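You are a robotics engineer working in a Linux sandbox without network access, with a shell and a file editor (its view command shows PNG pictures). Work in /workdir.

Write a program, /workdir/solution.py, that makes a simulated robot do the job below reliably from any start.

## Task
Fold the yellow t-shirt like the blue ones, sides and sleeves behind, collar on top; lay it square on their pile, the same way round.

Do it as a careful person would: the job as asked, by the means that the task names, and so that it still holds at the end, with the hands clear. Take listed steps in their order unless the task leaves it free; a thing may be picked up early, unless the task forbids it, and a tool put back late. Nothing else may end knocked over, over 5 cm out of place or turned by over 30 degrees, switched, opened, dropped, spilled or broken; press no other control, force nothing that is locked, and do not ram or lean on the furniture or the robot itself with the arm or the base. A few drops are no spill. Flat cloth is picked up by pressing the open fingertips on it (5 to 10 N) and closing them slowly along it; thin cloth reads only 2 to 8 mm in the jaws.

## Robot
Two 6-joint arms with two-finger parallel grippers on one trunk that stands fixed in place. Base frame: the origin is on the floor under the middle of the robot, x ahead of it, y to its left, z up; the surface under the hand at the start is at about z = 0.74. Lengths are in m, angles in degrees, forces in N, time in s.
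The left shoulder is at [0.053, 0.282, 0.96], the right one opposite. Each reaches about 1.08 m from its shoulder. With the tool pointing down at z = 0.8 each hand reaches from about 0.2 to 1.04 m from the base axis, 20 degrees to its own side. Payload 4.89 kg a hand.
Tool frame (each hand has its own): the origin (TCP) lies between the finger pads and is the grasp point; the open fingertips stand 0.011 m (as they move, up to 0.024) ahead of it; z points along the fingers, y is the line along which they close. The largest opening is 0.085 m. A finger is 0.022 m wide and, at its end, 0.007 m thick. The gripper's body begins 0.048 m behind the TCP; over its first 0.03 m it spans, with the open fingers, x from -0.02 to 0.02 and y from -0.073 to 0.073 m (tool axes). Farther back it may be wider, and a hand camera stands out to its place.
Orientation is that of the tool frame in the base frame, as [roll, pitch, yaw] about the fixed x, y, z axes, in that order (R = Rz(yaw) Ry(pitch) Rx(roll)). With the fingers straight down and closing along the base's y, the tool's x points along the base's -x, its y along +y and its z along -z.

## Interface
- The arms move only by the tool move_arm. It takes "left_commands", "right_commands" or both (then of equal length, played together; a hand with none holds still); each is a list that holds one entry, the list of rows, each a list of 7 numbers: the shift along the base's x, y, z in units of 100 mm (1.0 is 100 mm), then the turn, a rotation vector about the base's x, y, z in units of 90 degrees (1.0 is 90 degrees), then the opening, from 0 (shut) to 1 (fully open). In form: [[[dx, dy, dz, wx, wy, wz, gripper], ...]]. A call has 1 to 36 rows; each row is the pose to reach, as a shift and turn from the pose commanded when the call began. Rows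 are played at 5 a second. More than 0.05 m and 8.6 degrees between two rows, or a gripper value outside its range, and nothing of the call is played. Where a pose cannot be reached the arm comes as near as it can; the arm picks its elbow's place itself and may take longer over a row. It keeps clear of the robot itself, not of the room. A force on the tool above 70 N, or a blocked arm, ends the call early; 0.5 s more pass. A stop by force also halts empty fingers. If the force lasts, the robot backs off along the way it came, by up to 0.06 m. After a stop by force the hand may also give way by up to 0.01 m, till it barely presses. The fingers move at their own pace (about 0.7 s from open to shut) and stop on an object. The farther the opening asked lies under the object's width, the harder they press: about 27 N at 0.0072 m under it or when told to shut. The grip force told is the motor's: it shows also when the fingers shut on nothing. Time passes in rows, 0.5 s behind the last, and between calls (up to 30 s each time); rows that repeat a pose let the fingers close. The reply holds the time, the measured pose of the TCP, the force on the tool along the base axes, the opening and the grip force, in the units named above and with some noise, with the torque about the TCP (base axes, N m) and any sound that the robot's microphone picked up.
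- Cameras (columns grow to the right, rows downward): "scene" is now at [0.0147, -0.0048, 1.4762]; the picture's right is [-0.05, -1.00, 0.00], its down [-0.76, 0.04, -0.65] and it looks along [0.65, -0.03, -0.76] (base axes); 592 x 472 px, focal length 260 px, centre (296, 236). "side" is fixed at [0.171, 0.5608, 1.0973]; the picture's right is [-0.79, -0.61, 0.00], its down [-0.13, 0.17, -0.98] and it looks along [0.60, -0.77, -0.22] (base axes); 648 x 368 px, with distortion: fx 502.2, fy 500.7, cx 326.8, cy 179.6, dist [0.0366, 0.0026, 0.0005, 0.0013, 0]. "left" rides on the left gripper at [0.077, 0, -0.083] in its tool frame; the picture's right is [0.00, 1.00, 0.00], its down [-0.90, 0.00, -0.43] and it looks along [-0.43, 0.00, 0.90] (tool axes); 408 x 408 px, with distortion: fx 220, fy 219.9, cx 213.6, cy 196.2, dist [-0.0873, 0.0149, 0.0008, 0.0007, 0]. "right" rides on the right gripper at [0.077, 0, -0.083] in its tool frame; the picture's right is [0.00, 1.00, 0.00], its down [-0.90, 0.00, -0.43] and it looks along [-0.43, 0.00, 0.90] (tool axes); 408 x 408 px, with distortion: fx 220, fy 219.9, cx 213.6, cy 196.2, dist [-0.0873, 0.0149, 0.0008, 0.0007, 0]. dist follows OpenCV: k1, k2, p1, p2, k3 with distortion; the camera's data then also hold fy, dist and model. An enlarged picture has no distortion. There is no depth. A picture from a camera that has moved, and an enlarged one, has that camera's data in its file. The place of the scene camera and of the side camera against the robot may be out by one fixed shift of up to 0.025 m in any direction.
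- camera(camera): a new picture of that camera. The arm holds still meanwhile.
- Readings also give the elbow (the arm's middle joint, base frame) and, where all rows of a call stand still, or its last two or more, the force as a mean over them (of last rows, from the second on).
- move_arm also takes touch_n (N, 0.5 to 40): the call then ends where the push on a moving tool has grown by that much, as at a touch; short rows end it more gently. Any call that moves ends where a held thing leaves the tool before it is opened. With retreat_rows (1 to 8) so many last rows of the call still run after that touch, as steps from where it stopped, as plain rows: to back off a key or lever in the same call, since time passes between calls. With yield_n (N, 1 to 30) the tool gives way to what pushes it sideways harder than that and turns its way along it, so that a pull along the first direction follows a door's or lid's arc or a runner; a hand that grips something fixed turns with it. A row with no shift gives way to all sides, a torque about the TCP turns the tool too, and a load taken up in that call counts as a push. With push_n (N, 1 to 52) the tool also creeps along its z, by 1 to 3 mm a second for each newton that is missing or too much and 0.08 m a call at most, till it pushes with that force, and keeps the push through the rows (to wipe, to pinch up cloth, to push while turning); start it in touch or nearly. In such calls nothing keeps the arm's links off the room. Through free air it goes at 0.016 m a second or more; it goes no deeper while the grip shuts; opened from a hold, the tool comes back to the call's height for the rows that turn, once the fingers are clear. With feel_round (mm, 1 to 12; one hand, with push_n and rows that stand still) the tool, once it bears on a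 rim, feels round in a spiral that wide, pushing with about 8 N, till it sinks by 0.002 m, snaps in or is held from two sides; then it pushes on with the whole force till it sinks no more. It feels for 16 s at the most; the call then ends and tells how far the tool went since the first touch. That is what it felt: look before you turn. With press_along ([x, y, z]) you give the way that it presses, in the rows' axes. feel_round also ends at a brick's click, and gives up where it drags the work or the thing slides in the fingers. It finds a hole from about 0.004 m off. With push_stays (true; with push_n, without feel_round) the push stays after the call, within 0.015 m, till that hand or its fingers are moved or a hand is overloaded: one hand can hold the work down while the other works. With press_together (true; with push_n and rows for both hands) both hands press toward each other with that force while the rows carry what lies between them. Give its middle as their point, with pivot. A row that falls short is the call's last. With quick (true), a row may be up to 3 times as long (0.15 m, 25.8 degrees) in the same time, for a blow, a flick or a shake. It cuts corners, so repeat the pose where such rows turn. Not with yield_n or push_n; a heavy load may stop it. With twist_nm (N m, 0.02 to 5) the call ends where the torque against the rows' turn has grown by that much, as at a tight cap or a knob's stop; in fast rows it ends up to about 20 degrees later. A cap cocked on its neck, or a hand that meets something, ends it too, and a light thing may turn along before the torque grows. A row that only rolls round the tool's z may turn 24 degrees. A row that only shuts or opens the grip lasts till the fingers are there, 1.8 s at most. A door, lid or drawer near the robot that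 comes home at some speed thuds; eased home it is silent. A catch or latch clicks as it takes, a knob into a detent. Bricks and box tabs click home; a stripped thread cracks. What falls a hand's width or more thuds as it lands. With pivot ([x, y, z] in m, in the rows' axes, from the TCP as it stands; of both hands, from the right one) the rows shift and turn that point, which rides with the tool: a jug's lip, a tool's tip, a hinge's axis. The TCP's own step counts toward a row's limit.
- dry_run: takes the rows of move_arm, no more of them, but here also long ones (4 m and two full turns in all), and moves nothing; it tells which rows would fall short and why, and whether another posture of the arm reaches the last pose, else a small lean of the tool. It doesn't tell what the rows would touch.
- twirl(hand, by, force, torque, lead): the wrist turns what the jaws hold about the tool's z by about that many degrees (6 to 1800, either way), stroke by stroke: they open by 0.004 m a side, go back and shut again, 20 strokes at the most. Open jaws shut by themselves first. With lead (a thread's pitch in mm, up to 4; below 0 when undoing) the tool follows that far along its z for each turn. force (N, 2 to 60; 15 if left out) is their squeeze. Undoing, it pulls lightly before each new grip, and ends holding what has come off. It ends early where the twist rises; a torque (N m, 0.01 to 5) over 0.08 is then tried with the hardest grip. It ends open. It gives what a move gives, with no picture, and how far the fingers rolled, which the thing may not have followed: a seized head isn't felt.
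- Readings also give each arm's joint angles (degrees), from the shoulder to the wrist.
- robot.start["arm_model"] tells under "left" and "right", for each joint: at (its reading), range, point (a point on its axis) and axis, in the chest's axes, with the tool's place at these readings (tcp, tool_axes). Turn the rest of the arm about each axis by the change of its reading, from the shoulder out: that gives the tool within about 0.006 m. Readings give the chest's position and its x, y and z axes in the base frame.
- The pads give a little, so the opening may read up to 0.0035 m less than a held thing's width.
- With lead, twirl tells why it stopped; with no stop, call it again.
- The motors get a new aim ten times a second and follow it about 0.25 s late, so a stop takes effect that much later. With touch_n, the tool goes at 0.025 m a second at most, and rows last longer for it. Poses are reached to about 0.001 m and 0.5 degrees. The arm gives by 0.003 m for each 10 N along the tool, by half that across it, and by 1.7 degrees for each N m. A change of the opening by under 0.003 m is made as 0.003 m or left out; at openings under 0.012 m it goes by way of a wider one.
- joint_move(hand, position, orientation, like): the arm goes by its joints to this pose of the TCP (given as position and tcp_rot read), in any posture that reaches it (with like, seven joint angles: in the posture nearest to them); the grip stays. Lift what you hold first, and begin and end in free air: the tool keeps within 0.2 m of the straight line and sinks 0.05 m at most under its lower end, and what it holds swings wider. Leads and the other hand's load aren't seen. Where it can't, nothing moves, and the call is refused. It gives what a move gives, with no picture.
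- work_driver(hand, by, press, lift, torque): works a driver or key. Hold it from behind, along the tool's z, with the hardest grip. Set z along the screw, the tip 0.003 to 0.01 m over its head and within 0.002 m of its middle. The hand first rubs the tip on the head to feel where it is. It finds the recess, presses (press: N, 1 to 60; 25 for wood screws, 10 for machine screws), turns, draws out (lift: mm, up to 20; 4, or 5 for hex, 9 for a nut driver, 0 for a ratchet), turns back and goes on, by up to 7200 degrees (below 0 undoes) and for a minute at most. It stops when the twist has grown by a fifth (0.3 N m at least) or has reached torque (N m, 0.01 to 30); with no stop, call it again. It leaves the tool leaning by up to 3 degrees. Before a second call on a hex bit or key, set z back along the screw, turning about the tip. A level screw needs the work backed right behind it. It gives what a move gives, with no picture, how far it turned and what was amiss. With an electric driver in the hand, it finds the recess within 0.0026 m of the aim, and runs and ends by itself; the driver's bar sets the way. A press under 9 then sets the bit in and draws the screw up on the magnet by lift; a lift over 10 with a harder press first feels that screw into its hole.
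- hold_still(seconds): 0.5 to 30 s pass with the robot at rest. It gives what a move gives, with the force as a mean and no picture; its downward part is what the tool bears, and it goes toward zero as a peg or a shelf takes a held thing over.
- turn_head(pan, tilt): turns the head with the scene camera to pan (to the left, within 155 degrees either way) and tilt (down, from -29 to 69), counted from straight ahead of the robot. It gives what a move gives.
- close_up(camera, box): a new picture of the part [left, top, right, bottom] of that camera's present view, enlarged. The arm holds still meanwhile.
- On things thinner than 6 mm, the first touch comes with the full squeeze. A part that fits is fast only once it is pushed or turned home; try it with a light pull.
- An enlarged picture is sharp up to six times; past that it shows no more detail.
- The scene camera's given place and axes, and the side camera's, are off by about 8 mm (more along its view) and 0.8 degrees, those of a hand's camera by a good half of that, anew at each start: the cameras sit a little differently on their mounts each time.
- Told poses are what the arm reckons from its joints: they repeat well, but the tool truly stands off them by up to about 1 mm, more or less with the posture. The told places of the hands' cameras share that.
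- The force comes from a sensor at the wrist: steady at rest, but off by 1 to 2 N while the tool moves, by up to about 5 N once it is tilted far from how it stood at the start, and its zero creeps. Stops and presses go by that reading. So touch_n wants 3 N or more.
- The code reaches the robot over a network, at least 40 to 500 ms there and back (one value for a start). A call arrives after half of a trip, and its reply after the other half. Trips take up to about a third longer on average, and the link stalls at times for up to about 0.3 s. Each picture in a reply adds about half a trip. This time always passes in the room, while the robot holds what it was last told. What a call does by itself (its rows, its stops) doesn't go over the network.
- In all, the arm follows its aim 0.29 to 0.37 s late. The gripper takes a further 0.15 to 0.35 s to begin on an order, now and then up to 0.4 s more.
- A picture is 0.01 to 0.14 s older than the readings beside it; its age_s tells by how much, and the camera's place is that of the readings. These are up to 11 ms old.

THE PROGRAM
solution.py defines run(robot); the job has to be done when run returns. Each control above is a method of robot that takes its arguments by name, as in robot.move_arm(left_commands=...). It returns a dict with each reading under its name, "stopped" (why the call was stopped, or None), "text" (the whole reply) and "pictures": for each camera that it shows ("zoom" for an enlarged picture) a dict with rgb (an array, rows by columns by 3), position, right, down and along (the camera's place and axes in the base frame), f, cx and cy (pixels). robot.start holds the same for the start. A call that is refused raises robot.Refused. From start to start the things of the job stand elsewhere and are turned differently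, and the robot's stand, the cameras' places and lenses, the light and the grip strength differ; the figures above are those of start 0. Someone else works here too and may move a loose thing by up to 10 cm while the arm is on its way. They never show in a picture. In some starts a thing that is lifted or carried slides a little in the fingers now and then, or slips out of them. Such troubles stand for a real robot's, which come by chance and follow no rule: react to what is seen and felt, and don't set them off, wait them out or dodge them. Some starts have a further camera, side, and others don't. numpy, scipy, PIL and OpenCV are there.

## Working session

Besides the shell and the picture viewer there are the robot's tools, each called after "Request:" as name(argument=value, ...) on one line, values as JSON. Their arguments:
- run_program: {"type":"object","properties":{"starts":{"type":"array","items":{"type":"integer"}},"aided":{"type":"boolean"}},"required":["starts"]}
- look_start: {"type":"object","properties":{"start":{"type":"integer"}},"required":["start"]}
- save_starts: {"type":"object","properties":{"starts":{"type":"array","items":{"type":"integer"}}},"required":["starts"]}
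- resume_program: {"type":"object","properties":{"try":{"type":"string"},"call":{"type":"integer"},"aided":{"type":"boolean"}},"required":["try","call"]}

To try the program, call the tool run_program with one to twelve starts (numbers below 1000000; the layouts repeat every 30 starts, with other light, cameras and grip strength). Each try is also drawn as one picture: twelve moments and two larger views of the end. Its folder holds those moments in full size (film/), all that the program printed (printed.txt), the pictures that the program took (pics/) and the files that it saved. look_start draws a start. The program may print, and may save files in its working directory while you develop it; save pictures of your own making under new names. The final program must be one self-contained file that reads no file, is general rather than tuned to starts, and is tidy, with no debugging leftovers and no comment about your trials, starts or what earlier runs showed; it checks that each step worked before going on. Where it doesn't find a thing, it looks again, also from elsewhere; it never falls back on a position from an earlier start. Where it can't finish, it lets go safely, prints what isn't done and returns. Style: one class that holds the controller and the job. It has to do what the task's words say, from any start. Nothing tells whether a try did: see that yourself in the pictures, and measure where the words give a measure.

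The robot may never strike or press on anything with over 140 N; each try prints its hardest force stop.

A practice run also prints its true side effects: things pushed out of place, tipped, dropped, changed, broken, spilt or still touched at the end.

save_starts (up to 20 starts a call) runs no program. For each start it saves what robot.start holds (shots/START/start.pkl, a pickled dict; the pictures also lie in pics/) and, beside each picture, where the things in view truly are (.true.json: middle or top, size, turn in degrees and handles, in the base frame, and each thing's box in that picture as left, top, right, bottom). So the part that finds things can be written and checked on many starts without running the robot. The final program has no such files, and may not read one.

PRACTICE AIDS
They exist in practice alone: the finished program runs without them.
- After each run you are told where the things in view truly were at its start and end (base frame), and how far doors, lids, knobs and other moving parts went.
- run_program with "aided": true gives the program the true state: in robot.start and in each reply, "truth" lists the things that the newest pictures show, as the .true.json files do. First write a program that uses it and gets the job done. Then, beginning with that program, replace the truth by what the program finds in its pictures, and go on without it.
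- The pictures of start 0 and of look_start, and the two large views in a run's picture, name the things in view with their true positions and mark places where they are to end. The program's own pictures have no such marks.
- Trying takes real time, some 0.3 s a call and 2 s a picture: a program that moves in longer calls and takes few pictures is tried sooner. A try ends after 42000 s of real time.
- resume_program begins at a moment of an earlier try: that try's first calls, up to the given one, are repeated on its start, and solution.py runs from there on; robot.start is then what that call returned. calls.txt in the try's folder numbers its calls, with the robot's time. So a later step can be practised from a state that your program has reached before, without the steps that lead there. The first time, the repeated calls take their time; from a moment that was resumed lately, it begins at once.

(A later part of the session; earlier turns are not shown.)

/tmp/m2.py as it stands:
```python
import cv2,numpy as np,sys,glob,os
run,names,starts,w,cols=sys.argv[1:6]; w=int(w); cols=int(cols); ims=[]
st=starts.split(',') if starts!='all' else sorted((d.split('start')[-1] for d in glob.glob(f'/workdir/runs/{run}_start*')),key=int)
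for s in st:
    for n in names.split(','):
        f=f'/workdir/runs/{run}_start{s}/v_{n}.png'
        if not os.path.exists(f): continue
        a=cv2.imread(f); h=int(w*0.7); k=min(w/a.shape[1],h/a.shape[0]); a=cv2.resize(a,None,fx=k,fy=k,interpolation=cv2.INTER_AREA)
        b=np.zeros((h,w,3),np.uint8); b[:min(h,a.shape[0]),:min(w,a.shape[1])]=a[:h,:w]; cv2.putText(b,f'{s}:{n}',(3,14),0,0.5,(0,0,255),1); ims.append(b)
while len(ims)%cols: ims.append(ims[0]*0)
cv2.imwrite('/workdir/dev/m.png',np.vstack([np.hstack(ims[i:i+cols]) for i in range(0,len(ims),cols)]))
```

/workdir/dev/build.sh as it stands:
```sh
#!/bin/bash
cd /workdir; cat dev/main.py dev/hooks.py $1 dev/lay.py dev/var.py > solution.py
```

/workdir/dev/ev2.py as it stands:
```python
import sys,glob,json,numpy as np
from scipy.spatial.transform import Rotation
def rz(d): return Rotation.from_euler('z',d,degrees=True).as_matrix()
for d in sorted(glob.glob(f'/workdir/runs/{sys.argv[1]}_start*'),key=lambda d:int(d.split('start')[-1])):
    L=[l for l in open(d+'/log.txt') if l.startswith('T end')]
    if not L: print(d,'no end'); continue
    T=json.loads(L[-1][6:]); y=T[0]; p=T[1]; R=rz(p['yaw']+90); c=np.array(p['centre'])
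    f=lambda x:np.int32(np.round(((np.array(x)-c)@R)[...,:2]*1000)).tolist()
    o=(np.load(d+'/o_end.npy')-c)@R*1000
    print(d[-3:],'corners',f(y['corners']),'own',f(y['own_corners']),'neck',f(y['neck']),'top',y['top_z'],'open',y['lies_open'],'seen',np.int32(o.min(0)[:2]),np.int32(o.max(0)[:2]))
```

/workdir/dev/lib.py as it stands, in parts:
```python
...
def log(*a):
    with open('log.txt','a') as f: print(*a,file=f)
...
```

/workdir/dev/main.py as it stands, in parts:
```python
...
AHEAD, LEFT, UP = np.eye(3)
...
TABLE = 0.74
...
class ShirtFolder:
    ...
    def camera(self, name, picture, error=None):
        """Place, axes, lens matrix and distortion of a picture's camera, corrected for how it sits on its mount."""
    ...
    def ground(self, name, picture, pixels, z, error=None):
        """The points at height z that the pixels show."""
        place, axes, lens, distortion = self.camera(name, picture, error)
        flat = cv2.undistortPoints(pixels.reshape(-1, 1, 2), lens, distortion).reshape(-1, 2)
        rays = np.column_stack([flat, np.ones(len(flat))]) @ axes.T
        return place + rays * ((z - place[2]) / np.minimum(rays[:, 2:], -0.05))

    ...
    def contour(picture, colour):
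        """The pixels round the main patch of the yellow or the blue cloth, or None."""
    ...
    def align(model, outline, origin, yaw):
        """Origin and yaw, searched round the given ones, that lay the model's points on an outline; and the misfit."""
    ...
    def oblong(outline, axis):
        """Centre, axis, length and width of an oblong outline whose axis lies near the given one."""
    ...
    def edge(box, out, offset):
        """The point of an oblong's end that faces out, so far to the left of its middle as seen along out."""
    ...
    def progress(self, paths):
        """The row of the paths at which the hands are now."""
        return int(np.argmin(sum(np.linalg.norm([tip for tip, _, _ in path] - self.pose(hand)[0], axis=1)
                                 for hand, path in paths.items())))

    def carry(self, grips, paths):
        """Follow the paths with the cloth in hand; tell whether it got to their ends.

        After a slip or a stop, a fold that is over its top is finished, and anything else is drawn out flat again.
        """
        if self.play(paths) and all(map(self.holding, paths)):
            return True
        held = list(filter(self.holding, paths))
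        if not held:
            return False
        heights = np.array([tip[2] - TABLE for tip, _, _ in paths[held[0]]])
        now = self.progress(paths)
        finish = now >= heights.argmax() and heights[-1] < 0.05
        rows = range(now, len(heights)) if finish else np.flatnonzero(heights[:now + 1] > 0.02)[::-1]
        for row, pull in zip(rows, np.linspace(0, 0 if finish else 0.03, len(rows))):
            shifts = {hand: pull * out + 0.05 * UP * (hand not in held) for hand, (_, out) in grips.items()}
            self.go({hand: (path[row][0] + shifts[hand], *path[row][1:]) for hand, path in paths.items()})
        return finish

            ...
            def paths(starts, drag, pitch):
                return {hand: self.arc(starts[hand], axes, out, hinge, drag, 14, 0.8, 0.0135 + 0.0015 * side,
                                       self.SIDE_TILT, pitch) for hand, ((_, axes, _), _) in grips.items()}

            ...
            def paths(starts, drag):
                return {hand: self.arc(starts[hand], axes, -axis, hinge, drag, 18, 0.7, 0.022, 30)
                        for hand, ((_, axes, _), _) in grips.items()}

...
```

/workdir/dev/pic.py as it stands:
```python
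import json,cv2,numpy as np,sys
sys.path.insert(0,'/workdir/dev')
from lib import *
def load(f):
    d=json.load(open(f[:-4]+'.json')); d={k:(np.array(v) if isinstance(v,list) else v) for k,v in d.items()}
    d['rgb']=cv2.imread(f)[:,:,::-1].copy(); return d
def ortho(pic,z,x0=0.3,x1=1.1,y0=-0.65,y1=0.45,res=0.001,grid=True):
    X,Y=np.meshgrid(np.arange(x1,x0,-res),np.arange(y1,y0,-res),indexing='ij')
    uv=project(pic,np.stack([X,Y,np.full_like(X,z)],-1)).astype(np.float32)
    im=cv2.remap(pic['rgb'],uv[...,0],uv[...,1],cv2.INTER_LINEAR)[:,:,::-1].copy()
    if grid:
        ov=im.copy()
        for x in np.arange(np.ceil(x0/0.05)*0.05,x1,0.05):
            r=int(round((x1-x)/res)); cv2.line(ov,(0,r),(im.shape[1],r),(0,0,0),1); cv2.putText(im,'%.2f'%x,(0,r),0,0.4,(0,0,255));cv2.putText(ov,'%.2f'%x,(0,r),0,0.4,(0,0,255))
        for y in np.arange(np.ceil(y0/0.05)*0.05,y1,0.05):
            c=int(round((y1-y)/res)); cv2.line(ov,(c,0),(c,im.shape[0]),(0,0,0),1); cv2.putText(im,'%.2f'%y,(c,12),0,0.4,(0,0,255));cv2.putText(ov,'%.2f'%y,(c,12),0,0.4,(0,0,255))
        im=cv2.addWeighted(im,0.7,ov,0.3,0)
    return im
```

View /workdir/dev/m1.png

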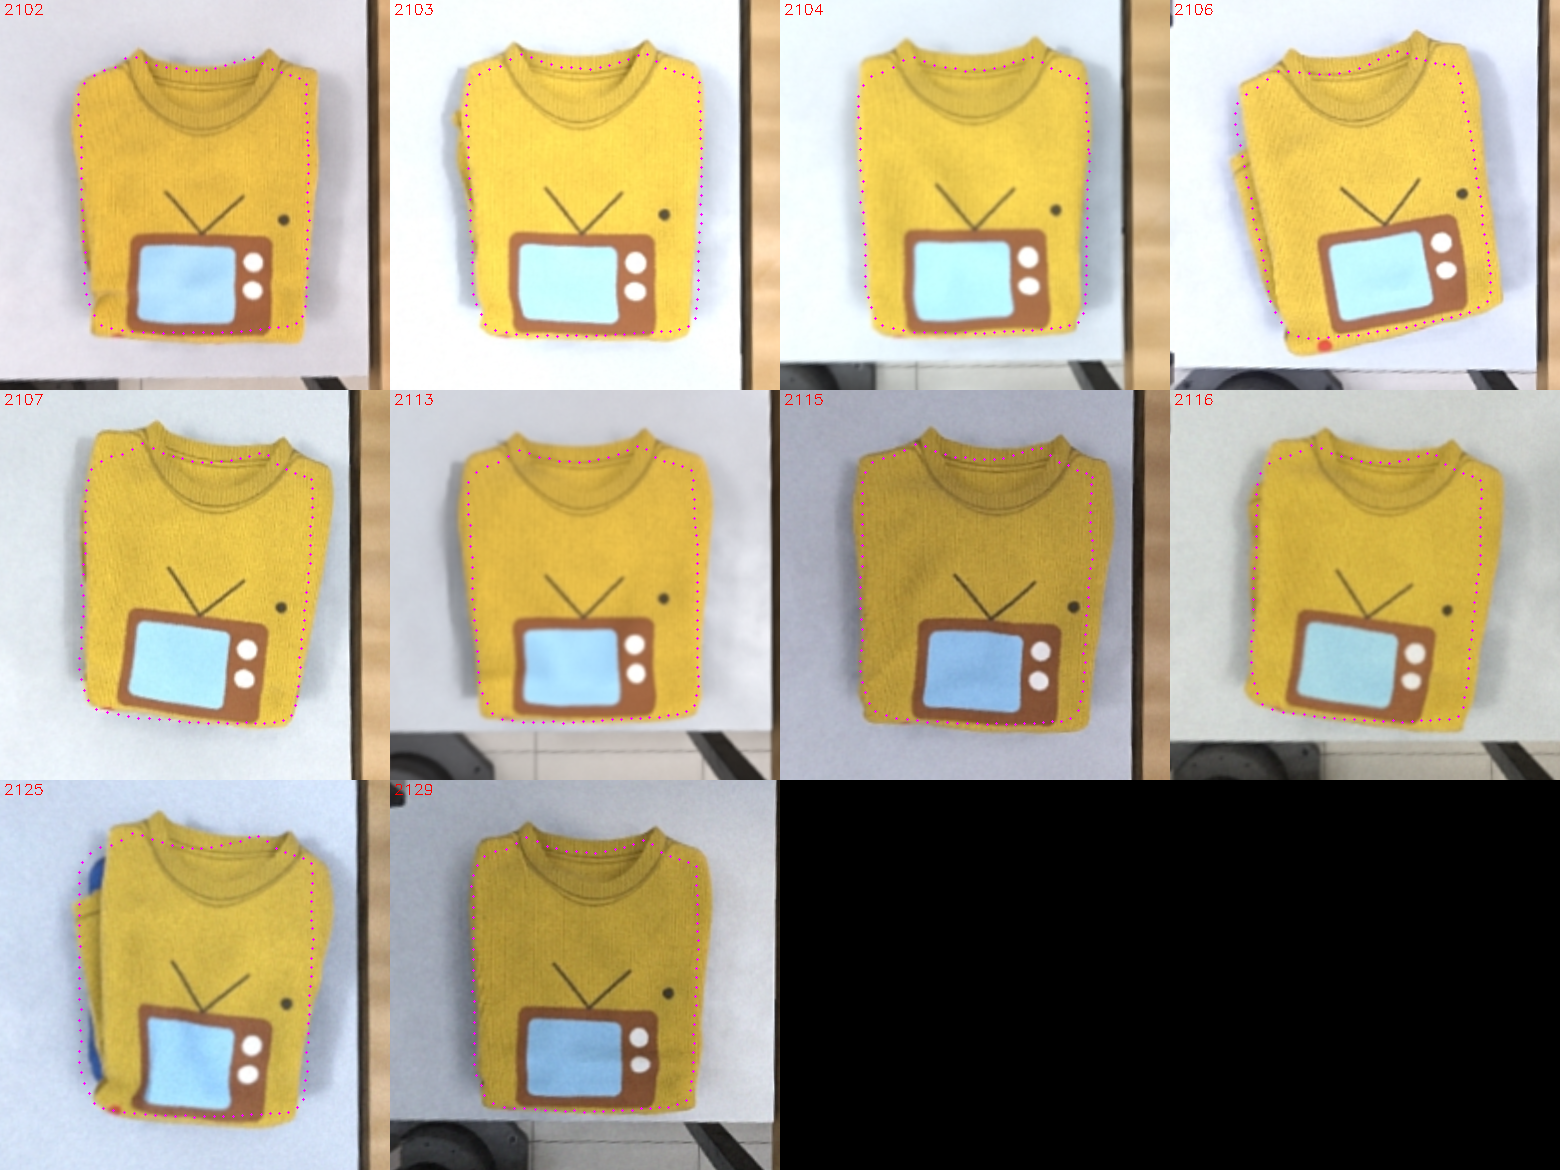

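View /workdir/dev/m.png

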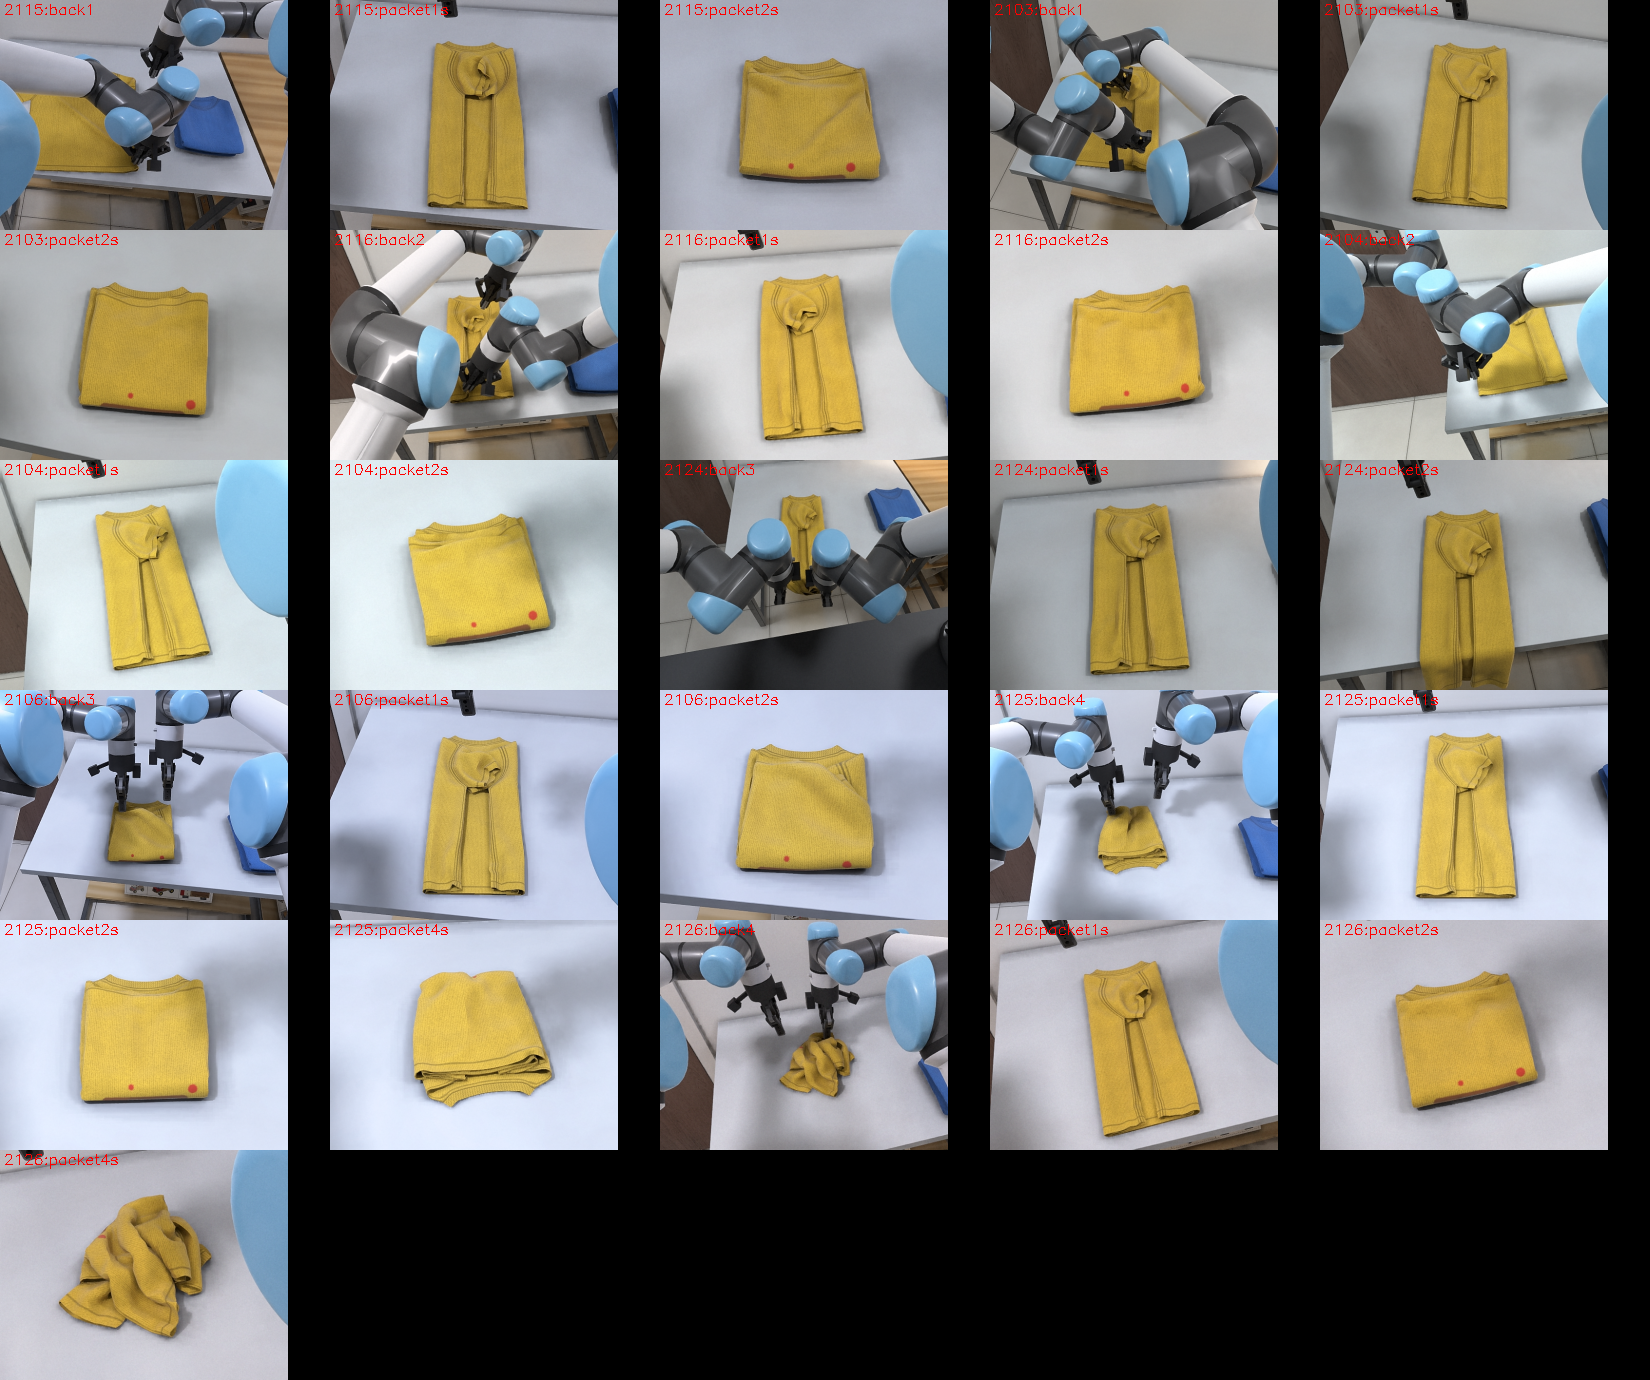

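```bash
cd /workdir && cp dev/main.py dev/main_018.py && python - <<'EOF'
p='dev/main.py'; s=open(p).read()
def rep(a,b):
    global s
    assert s.count(a)==1,(s.count(a),a); s=s.replace(a,b)
rep('''        After a slip or a stop, a fold that is over its top is finished, and anything else is drawn out flat again.
''','''        After a slip or a stop, what is still held is drawn out flat again. A fold is finished instead if it is over
        its top, or if going back would hang it over the table's edge.
''')
rep('''        heights = np.array([tip[2] - TABLE for tip, _, _ in paths[held[0]]])
        now = self.progress(paths)
        finish = now >= heights.argmax() and heights[-1] < 0.05
        rows = range(now, len(heights)) if finish else np.flatnonzero(heights[:now + 1] > 0.02)[::-1]
''','''        ahead, _, heights = np.transpose([tip - TABLE * UP for tip, _, _ in paths[held[0]]])
        now = self.progress(paths)
        back = [now, *np.flatnonzero(heights[:now] > 0.02)[::-1]]
        finish = heights[-1] < 0.05 and (now >= heights.argmax() or ahead[back[-1]] < self.brink)
        rows = range(now, len(heights)) if finish else back
''')
open(p,'w').write(s)
EOF
cat > dev/var.py <<'EOF'
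MODE='all'
VAR={24:dict(SLIP=(3,'left',-13)),
     8:dict(SLIP=(3,'right',-17)),
     27:dict(SLIP=(3,'left',2)),
     22:dict(STALE=('pile',3,(0.05,-0.03,-8)))}
EOF
bash dev/build.sh dev/fault.py; python -c "import solution"; awk 'length>120{print FILENAME": "FNR}' dev/main.py
```

```text
(no output)
```

Request:
run_program(starts=[2154,2138,2157,2152], aided=true)

```text
start 2154: the program ran to its end; ended at 195 s after 129 calls; force stops 0; side effects: none; picture: runs/019_start2154/film.png
truly, at the start (base frame, m): yellow t-shirt middle [0.662, -0.064, 0.742], its own corners (two of the hem, then the upper outer ends) [[0.418, -0.213, 0.742], [0.444, 0.119, 0.742], [0.796, 0.178, 0.743], [0.757, -0.325, 0.743]], the middle of its top edge [0.864, -0.08, 0.742], 100% lying open; folded blue t-shirt middle [0.543, -0.452, 0.771], turned -95.0 degrees; folded blue t-shirt middle [0.553, -0.454, 0.75], turned -98.0 degrees; door lever middle [0.972, 0.461, 1.021], turned to -0.0 degrees (shut 0.0, open 40.0)
truly, at the end (base frame, m): yellow t-shirt middle [0.532, -0.453, 0.794], its own corners (two of the hem, then the upper outer ends) [[0.629, -0.409, 0.785], [0.577, -0.538, 0.789], [0.592, -0.408, 0.792], [0.569, -0.507, 0.797]], the middle of its top edge [0.656, -0.473, 0.783], 30% lying open; folded blue t-shirt middle [0.543, -0.452, 0.771], turned -95.0 degrees; folded blue t-shirt middle [0.553, -0.454, 0.75], turned -98.0 degrees
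truly, parts that move: door lever turns from 0 (shut) to 40 (open) degrees: -0 at the start, -0 to -0 on the way, -0 at the end
The yellow shirt lies folded on the pile.

start 2138: the program ran to its end; ended at 196 s after 133 calls; force stops 0; side effects: none; picture: runs/019_start2138/film.png
truly, at the start (base frame, m): yellow t-shirt middle [0.655, -0.044, 0.742], its own corners (two of the hem, then the upper outer ends) [[0.426, -0.214, 0.742], [0.421, 0.119, 0.742], [0.766, 0.21, 0.743], [0.774, -0.294, 0.743]], the middle of its top edge [0.858, -0.04, 0.742], 100% lying open; folded blue t-shirt middle [0.579, -0.456, 0.771], turned -87.0 degrees; folded blue t-shirt middle [0.59, -0.45, 0.75], turned -90.0 degrees
truly, at the end (base frame, m): yellow t-shirt middle [0.573, -0.453, 0.795], its own corners (two of the hem, then the upper outer ends) [[0.652, -0.383, 0.786], [0.66, -0.49, 0.787], [0.618, -0.398, 0.793], [0.63, -0.498, 0.802]], the middle of its top edge [0.696, -0.448, 0.782], 29% lying open; folded blue t-shirt middle [0.579, -0.456, 0.771], turned -87.0 degrees; folded blue t-shirt middle [0.59, -0.45, 0.75], turned -90.0 degrees
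truly, parts that move: door lever turns from 0 (shut) to 40 (open) degrees: -0 at the start, -0 to -0 on the way, -0 at the end
The yellow shirt lies folded on the pile.

start 2157: the program ran to its end; ended at 255 s after 142 calls; force stops 0; side effects: none; picture: runs/019_start2157/film.png
truly, at the start (base frame, m): yellow t-shirt middle [0.693, 0.089, 0.742], its own corners (two of the hem, then the upper outer ends) [[0.468, -0.086, 0.742], [0.455, 0.247, 0.742], [0.798, 0.346, 0.743], [0.817, -0.158, 0.743]], the middle of its top edge [0.896, 0.097, 0.742], 100% lying open; folded blue t-shirt middle [0.674, -0.304, 0.771], turned -92.0 degrees; folded blue t-shirt middle [0.684, -0.302, 0.75], turned -94.0 degrees
truly, at the end (base frame, m): yellow t-shirt middle [0.659, -0.31, 0.796], its own corners (two of the hem, then the upper outer ends) [[0.746, -0.289, 0.786], [0.691, -0.397, 0.788], [0.708, -0.254, 0.795], [0.71, -0.366, 0.791]], the middle of its top edge [0.791, -0.32, 0.783], 30% lying open; folded blue t-shirt middle [0.674, -0.304, 0.771], turned -92.0 degrees; folded blue t-shirt middle [0.684, -0.302, 0.75], turned -94.0 degrees
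truly, parts that move: door lever turns from 0 (shut) to 40 (open) degrees: -0 at the start, -0 to -0 on the way, -0 at the end
Not done: the shirt lies on the pile, but 0.034 m off its edges or size

start 2152: the program ran to its end; ended at 182 s after 114 calls; force stops 0; side effects: none; picture: runs/019_start2152/film.png
truly, at the start (base frame, m): yellow t-shirt middle [0.64, -0.037, 0.742], its own corners (two of the hem, then the upper outer ends) [[0.407, -0.201, 0.742], [0.41, 0.132, 0.742], [0.757, 0.214, 0.743], [0.752, -0.291, 0.743]], the middle of its top edge [0.843, -0.039, 0.742], 100% lying open; folded blue t-shirt middle [0.543, -0.438, 0.771], turned -88.0 degrees; folded blue t-shirt middle [0.553, -0.433, 0.75], turned -91.0 degrees
truly, at the end (base frame, m): yellow t-shirt middle [0.553, -0.44, 0.793], its own corners (two of the hem, then the upper outer ends) [[0.644, -0.383, 0.786], [0.644, -0.488, 0.788], [0.599, -0.401, 0.789], [0.611, -0.474, 0.794]], the middle of its top edge [0.668, -0.445, 0.777], 29% lying open; folded blue t-shirt middle [0.541, -0.437, 0.771], turned -88.0 degrees; folded blue t-shirt middle [0.552, -0.432, 0.75], turned -90.0 degrees
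The yellow shirt lies folded on the pile.
```

```bash
cd /workdir && cp dev/main.py solution.py && ls runs | grep -E '^0(19|2)'; python dev/ev2.py 019 2>&1 | cut -c1-200; python dev/ev5.py 019; cp dev/m.png dev/m1.png; python /tmp/m2.py 019 back3,packet2s,ends 2154,2138,2157,2152 380 3; for s in 2154 2138 2157 2152; do echo == $s; grep -E '^(FAULT|carry|packet|layout|way|end|pile|followed|moved)' runs/019_start$s/log.txt | cut -c1-100 | tr '\n' ';'; echo; done
```

```text
019_start2138
019_start2152
019_start2154
019_start2157
138 corners [[-106, 82], [-104, -78], [108, -90], [103, 103]] own [[77, 69], [79, -38], [42, 56], [49, -45]] neck [117, 2] top 0.817 open 0.29 seen [-116  -96] [123 102]
152 corners [[-96, -83], [109, -112], [126, 81], [-89, 78]] own [[105, 50], [101, -55], [59, 34], [69, -39]] neck [127, -12] top 0.818 open 0.29 seen [-100 -111] [145  95]
154 corners [[-117, -75], [100, -102], [107, 88], [-105, 85]] own [[82, 50], [41, -83], [45, 48], [31, -53]] neck [114, -11] top 0.816 open 0.3 seen [-122 -104] [125  91]
157 corners [[-128, -80], [103, -101], [117, 79], [-101, 84]] own [[71, 18], [20, -92], [32, 51], [38, -61]] neck [117, -12] top 0.821 open 0.3 seen [-130 -100] [131  89]
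   2138 dL +16 dW +5 dspan +12 | beyond pile: far +13 left +8 near +3 right +4 | turn +0.1 | span-W 11
   2152 dL +19 dW +11 dspan +19 | beyond pile: far +32 left +3 near -10 right +17 | turn -1.8 | span-W 12
   2154 dL +21 dW +5 dspan +10 | beyond pile: far +16 left -2 near +10 right +12 | turn -3.8 | span-W 10
/workdir/runs/019_start2157 not stacked
== 2154
layout 24 {'SLIP': (3, 'left', -13)};pile1 c [0.543, -0.452] yaw -4.9 L 0.223 W 0.180 span 0.184;pile2 c [0.542, -0.452] yaw -4.7 L 0.221 W 0.180 span 0.184;way [0.0, 0.0];moved yellow False;carry True;way [0.0, 8.0];moved yellow False;carry True;packet1 c [0.648, -0.066] yaw -4.3 L 0.441 W 0.173 span 0.175;way [0.16];moved yellow False;FAULT slip;carry True;packet2 c [0.594, -0.069] yaw -2.9 L 0.242 W 0.172 span 0.178;pile3 c [0.542, -0.452] yaw -5.0 L 0.220 W 0.180 span 0.184;moved yellow False;packet3 c [0.636, -0.073] yaw 174.6 L 0.240 W 0.172 span 0.175;way [55, 0, 40];moved yellow False;carry True;moved blue False;end c [0.544, -0.456] yaw -8.7 L 0.244 W 0.187 span 0.196;
== 2138
layout 8 {'SLIP': (3, 'right', -17)};pile1 c [0.579, -0.454] yaw 2.8 L 0.223 W 0.181 span 0.184;pile2 c [0.578, -0.454] yaw 2.8 L 0.221 W 0.181 span 0.184;way [0.0, 0.0];moved yellow False;carry True;way [0.0, 0.0];moved yellow False;carry True;packet1 c [0.641, -0.046] yaw 1.7 L 0.442 W 0.174 span 0.176;way [0.13];moved yellow False;FAULT slip;carry True;packet2 c [0.619, -0.045] yaw 1.0 L 0.233 W 0.172 span 0.175;pile3 c [0.578, -0.454] yaw 2.6 L 0.222 W 0.181 span 0.184;moved yellow False;packet3 c [0.664, -0.04] yaw -178.1 L 0.235 W 0.172 span 0.175;way [70, 0, 40];moved yellow False;carry True;moved blue False;end c [0.583, -0.452] yaw 2.7 L 0.241 W 0.188 span 0.199;
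== 2157
layout 27 {'SLIP': (3, 'left', 2)};pile1 c [0.673, -0.303] yaw -1.4 L 0.222 W 0.181 span 0.184;pile2 c [0.673, -0.303] yaw -1.5 L 0.223 W 0.180 span 0.183;way [0.0, 16.0];moved yellow False;carry True;way [0.0, 0.0];moved yellow False;carry True;packet1 c [0.678, 0.088] yaw 2.3 L 0.444 W 0.172 span 0.178;way [0.2];moved yellow False;FAULT slip;carry True;packet2 c [0.584, 0.051] yaw -5.0 L 0.249 W 0.172 span 0.184;pile3 c [0.674, -0.303] yaw -1.6 L 0.222 W 0.180 span 0.184;moved yellow False;packet3 c [0.629, 0.049] yaw 179.3 L 0.250 W 0.171 span 0.179;way [40, 0, 40];moved yellow False;carry True;moved blue False;end c [0.674, -0.306] yaw -4.9 L 0.260 W 0.177 span 0.189;
== 2152
layout 22 {'STALE': ('pile', 3, (0.05, -0.03, -8))};pile1 c [0.543, -0.437] yaw 2.2 L 0.223 W 0.180 span 0.184;pile2 c [0.543, -0.437] yaw 2.1 L 0.221 W 0.180 span 0.184;way [0.0, 0.0];moved yellow False;carry True;way [0.0, 0.0];moved yellow False;carry True;packet1 c [0.627, -0.038] yaw -0.6 L 0.442 W 0.177 span 0.182;way [0.11];moved yellow False;carry True;packet2 c [0.631, -0.038] yaw -0.2 L 0.230 W 0.182 span 0.185;pile3 c [0.543, -0.437] yaw 1.8 L 0.220 W 0.180 span 0.183;FAULT stale;moved yellow False;packet3 c [0.679, -0.038] yaw 172.8 L 0.233 W 0.180 span 0.185;way [70, 5, 40];moved yellow False;carry True;moved blue True;followed c [0.552, -0.437] yaw 1.0 L 0.220 W 0.180 span 0.183;end c [0.564, -0.442] yaw -0.0 L 0.243 W 0.194 span 0.206;
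```

View /workdir/dev/m.png

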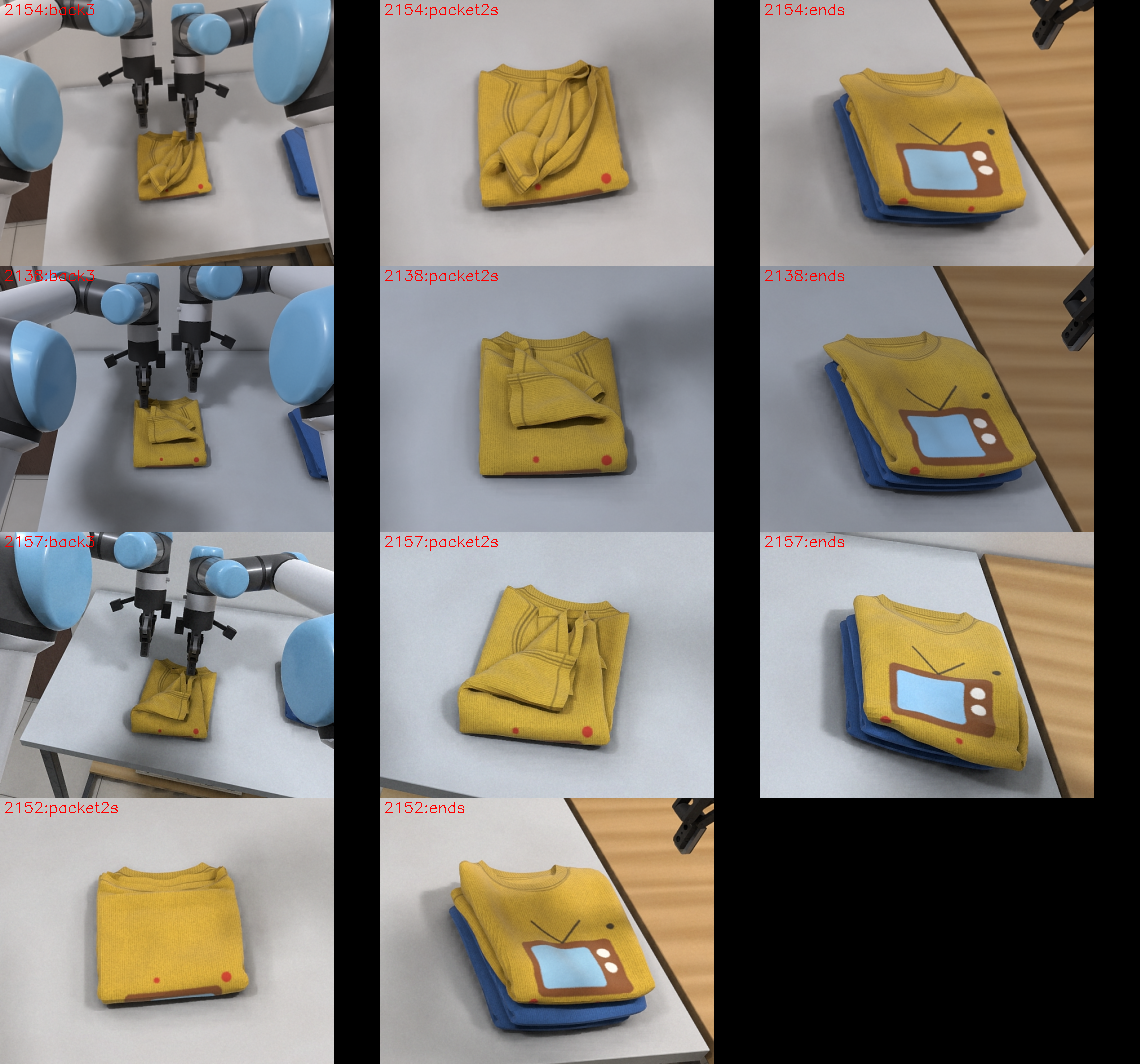

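View /workdir/dev/m1.png

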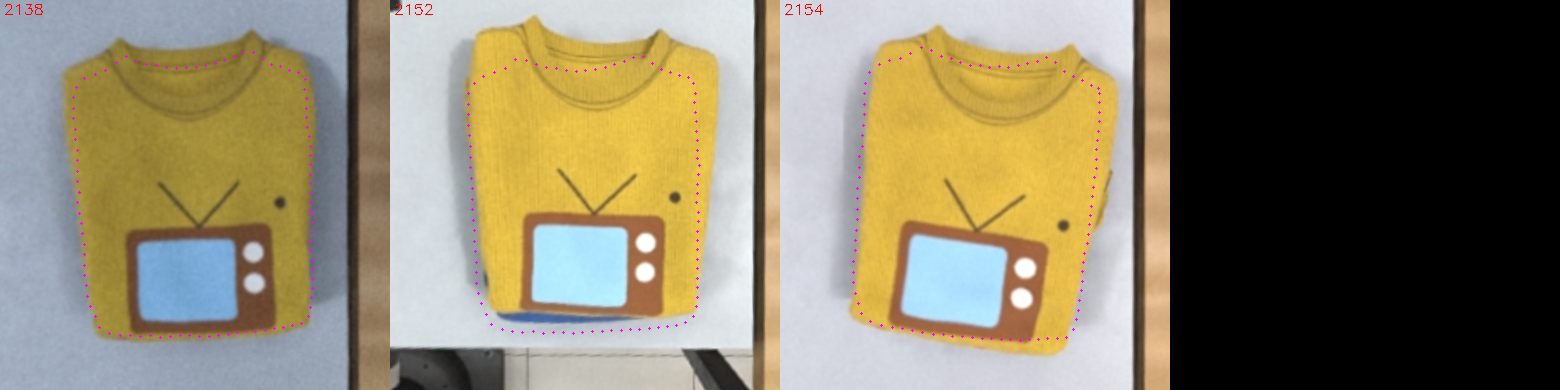

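```bash
cd /workdir && cat > /tmp/t7.py <<'EOF'
import sys,glob,re;sys.path.insert(0,'/workdir/dev')
from pic import *
import main
from main import UP,TABLE,turn,heading
F=main.ShirtFolder; f=F.__new__(F); R={}; ims=[]
for d in sorted(glob.glob('/workdir/runs/01[589]_start*')):
    L=open(d+'/log.txt').read()
    if 'moved blue' not in L or 'stale' in L: continue
    e=eval(re.search(r'errors (.*)',L)[1]); f.errors={k:np.array(v)/1000 for k,v in e.items()}
    k=len(re.findall(r'^moved',L,re.M)); pic=load(f'{d}/v_moved{k}.png'); kp=len(re.findall(r'^pile\d',L,re.M))
    pile=f.oblong(np.load(f'{d}/o_pile{kp}.npy'),np.array([1.,0,0])); top=float(re.findall(r' top (\S+)',L)[-1])
    px=f.contour(pic,'blue'); eye=f.camera('scene',pic)[0]; row=[]
    for zf in (0,0.01,0.02):
        rim=pile.outline[::4]*(1,1,0)+(top-0.008)*UP; z=TABLE+zf
        foot=eye+(rim*(1,1,0)+z*UP-eye)*(eye[2]-rim[0,2])/(eye[2]-z)
        hull=cv2.convexHull(np.float32(np.vstack([rim,foot])[:,:2]))[:,0]
        model=np.vstack([np.linspace(a,b,int(np.linalg.norm(b-a)/0.004)+1,endpoint=False) for a,b in zip(hull,np.roll(hull,-1,axis=0))])
        model=np.column_stack([model-pile.centre[:2],np.zeros(len(model))]); seen=f.ground('scene',pic,px,rim[0,2])
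        c,yaw,mis=f.align(model,seen,pile.centre,0); r=np.r_[(c-pile.centre)[:2]*1000,yaw,mis*1000]; R.setdefault(zf,[]).append(r); row.append(np.round(r,1).tolist())
        if zf==0 and len(ims)<8:
            h=0.2; N=380; c0=pile.centre; pc=dict(pic); o,A,_,_=f.camera('scene',pic); pc.update(position=o,right=A[:,0],down=A[:,1],along=A[:,2])
            im=cv2.resize(ortho(pc,rim[0,2],c0[0]-h,c0[0]+h,c0[1]-h,c0[1]+h,2*h/N,grid=False),(N,N))
            for P,col in((model+c0,(255,0,255)),(seen[::4],(0,255,0))):
                for x,y,_ in P: cv2.circle(im,(int((c0[1]+h-y)*N/2/h),int((c0[0]+h-x)*N/2/h)),1,col,-1)
            ims.append(im)
    print(d[-10:],*row)
for k,v in R.items(): print(k,np.round(np.median(v,0),1),np.round(np.std(v,0),1))
cv2.imwrite('/workdir/dev/m.png',np.vstack([np.hstack(ims[i:i+4]) for i in (0,4)]))
EOF
python /tmp/t7.py
```

```text
_start1203 [1.7, -0.0, -0.5, 6.5] [-2.0, 1.4, -0.6, 3.9] [-5.6, 3.2, -1.1, 3.1]
tart151511 [4.7, 1.2, -1.3, 5.2] [-1.9, 2.6, -0.9, 3.5] [-6.6, 4.2, -0.5, 3.3]
start23315 [5.4, 1.4, -1.6, 4.8] [-0.2, 3.0, -0.9, 3.5] [-4.2, 4.6, -1.1, 3.0]
tart299983 [4.7, -1.9, -2.0, 6.1] [-1.6, 1.2, -0.6, 3.8] [-5.5, 3.4, -0.8, 3.8]
tart370369 [6.2, -3.9, -2.9, 10.3] [-0.8, -0.2, -2.2, 5.8] [-6.6, 2.6, -1.9, 4.7]
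_start3994 [4.8, -1.2, -1.4, 12.6] [-1.1, 1.4, -1.4, 7.9] [-6.2, 2.8, -1.7, 9.4]
start45006 [5.2, -0.6, -1.6, 5.2] [-0.9, 0.9, -1.0, 3.4] [-5.7, 2.6, -0.7, 3.5]
tart600021 [5.9, -0.3, -2.3, 7.0] [0.4, 1.8, -1.6, 4.1] [-3.3, 3.0, 0.0, 3.9]
start66669 [5.0, -1.8, -1.2, 4.6] [-0.4, 1.1, -1.3, 3.1] [-4.6, 4.2, -1.2, 4.5]
tart810023 [6.0, -2.5, -1.8, 12.8] [0.3, 0.4, -1.3, 8.9] [-5.2, 3.8, -2.8, 8.2]
start93010 [5.1, -4.0, -2.6, 6.2] [0.1, -0.6, -1.2, 4.1] [-4.5, 3.2, -0.9, 5.9]
tart990028 [4.8, -1.5, -1.4, 5.9] [-0.3, 1.2, -1.2, 5.7] [-5.3, 4.7, -1.6, 5.6]
_start2102 [6.4, -3.3, -1.6, 5.8] [0.5, -0.4, -0.9, 3.9] [-3.4, 1.7, -0.9, 3.8]
_start2103 [4.7, -0.7, -0.8, 5.1] [-2.0, 0.9, -1.0, 4.2] [-7.1, 2.6, -0.5, 2.7]
_start2104 [4.9, -2.4, -2.5, 6.5] [-0.9, 1.1, -1.1, 3.8] [-5.0, 3.1, -0.5, 4.0]
_start2106 [0.4, -0.2, -0.4, 6.0] [-1.6, 0.4, -0.7, 3.4] [-6.0, 1.5, -0.5, 2.6]
_start2107 [6.8, -2.2, -0.8, 8.3] [-1.2, -0.0, -1.2, 4.1] [-8.4, 2.0, -1.0, 4.5]
_start2113 [6.4, -2.9, -1.3, 7.0] [0.7, -0.3, -1.1, 6.7] [-5.0, 2.6, -2.2, 7.5]
_start2115 [4.7, -1.7, -0.5, 5.0] [-1.9, 0.4, -0.6, 3.6] [-6.7, 3.0, -0.7, 3.5]
_start2116 [1.5, -1.3, -0.8, 5.4] [-0.6, 0.1, -1.1, 3.1] [-4.6, 2.1, -0.7, 3.1]
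_start2125 [6.1, -2.8, -1.9, 10.6] [-0.4, 0.4, -1.4, 6.3] [-5.9, 3.4, -1.8, 6.0]
_start2129 [5.6, -2.2, -1.2, 5.2] [-0.6, -0.2, -0.7, 3.9] [-4.5, 1.5, -0.8, 2.7]
_start2138 [5.5, -3.3, -2.5, 8.8] [0.2, -0.1, -1.0, 6.7] [-4.8, 3.7, 0.2, 7.1]
_start2154 [5.1, -2.6, -1.3, 4.6] [-1.2, 0.2, -1.1, 3.8] [-5.7, 3.0, -1.1, 3.6]
_start2157 [5.2, -1.7, -0.7, 5.0] [-2.2, 0.3, -0.8, 3.0] [-7.9, 2.4, -1.0, 3.0]
0 [ 5.1 -1.8 -1.4  6. ] [1.5 1.4 0.7 2.3]
0.01 [-0.8  0.4 -1.1  3.9] [0.9 0.9 0.4 1.6]
0.02 [-5.5  3.  -0.9  3.8] [1.2 0.9 0.7 1.8]
```

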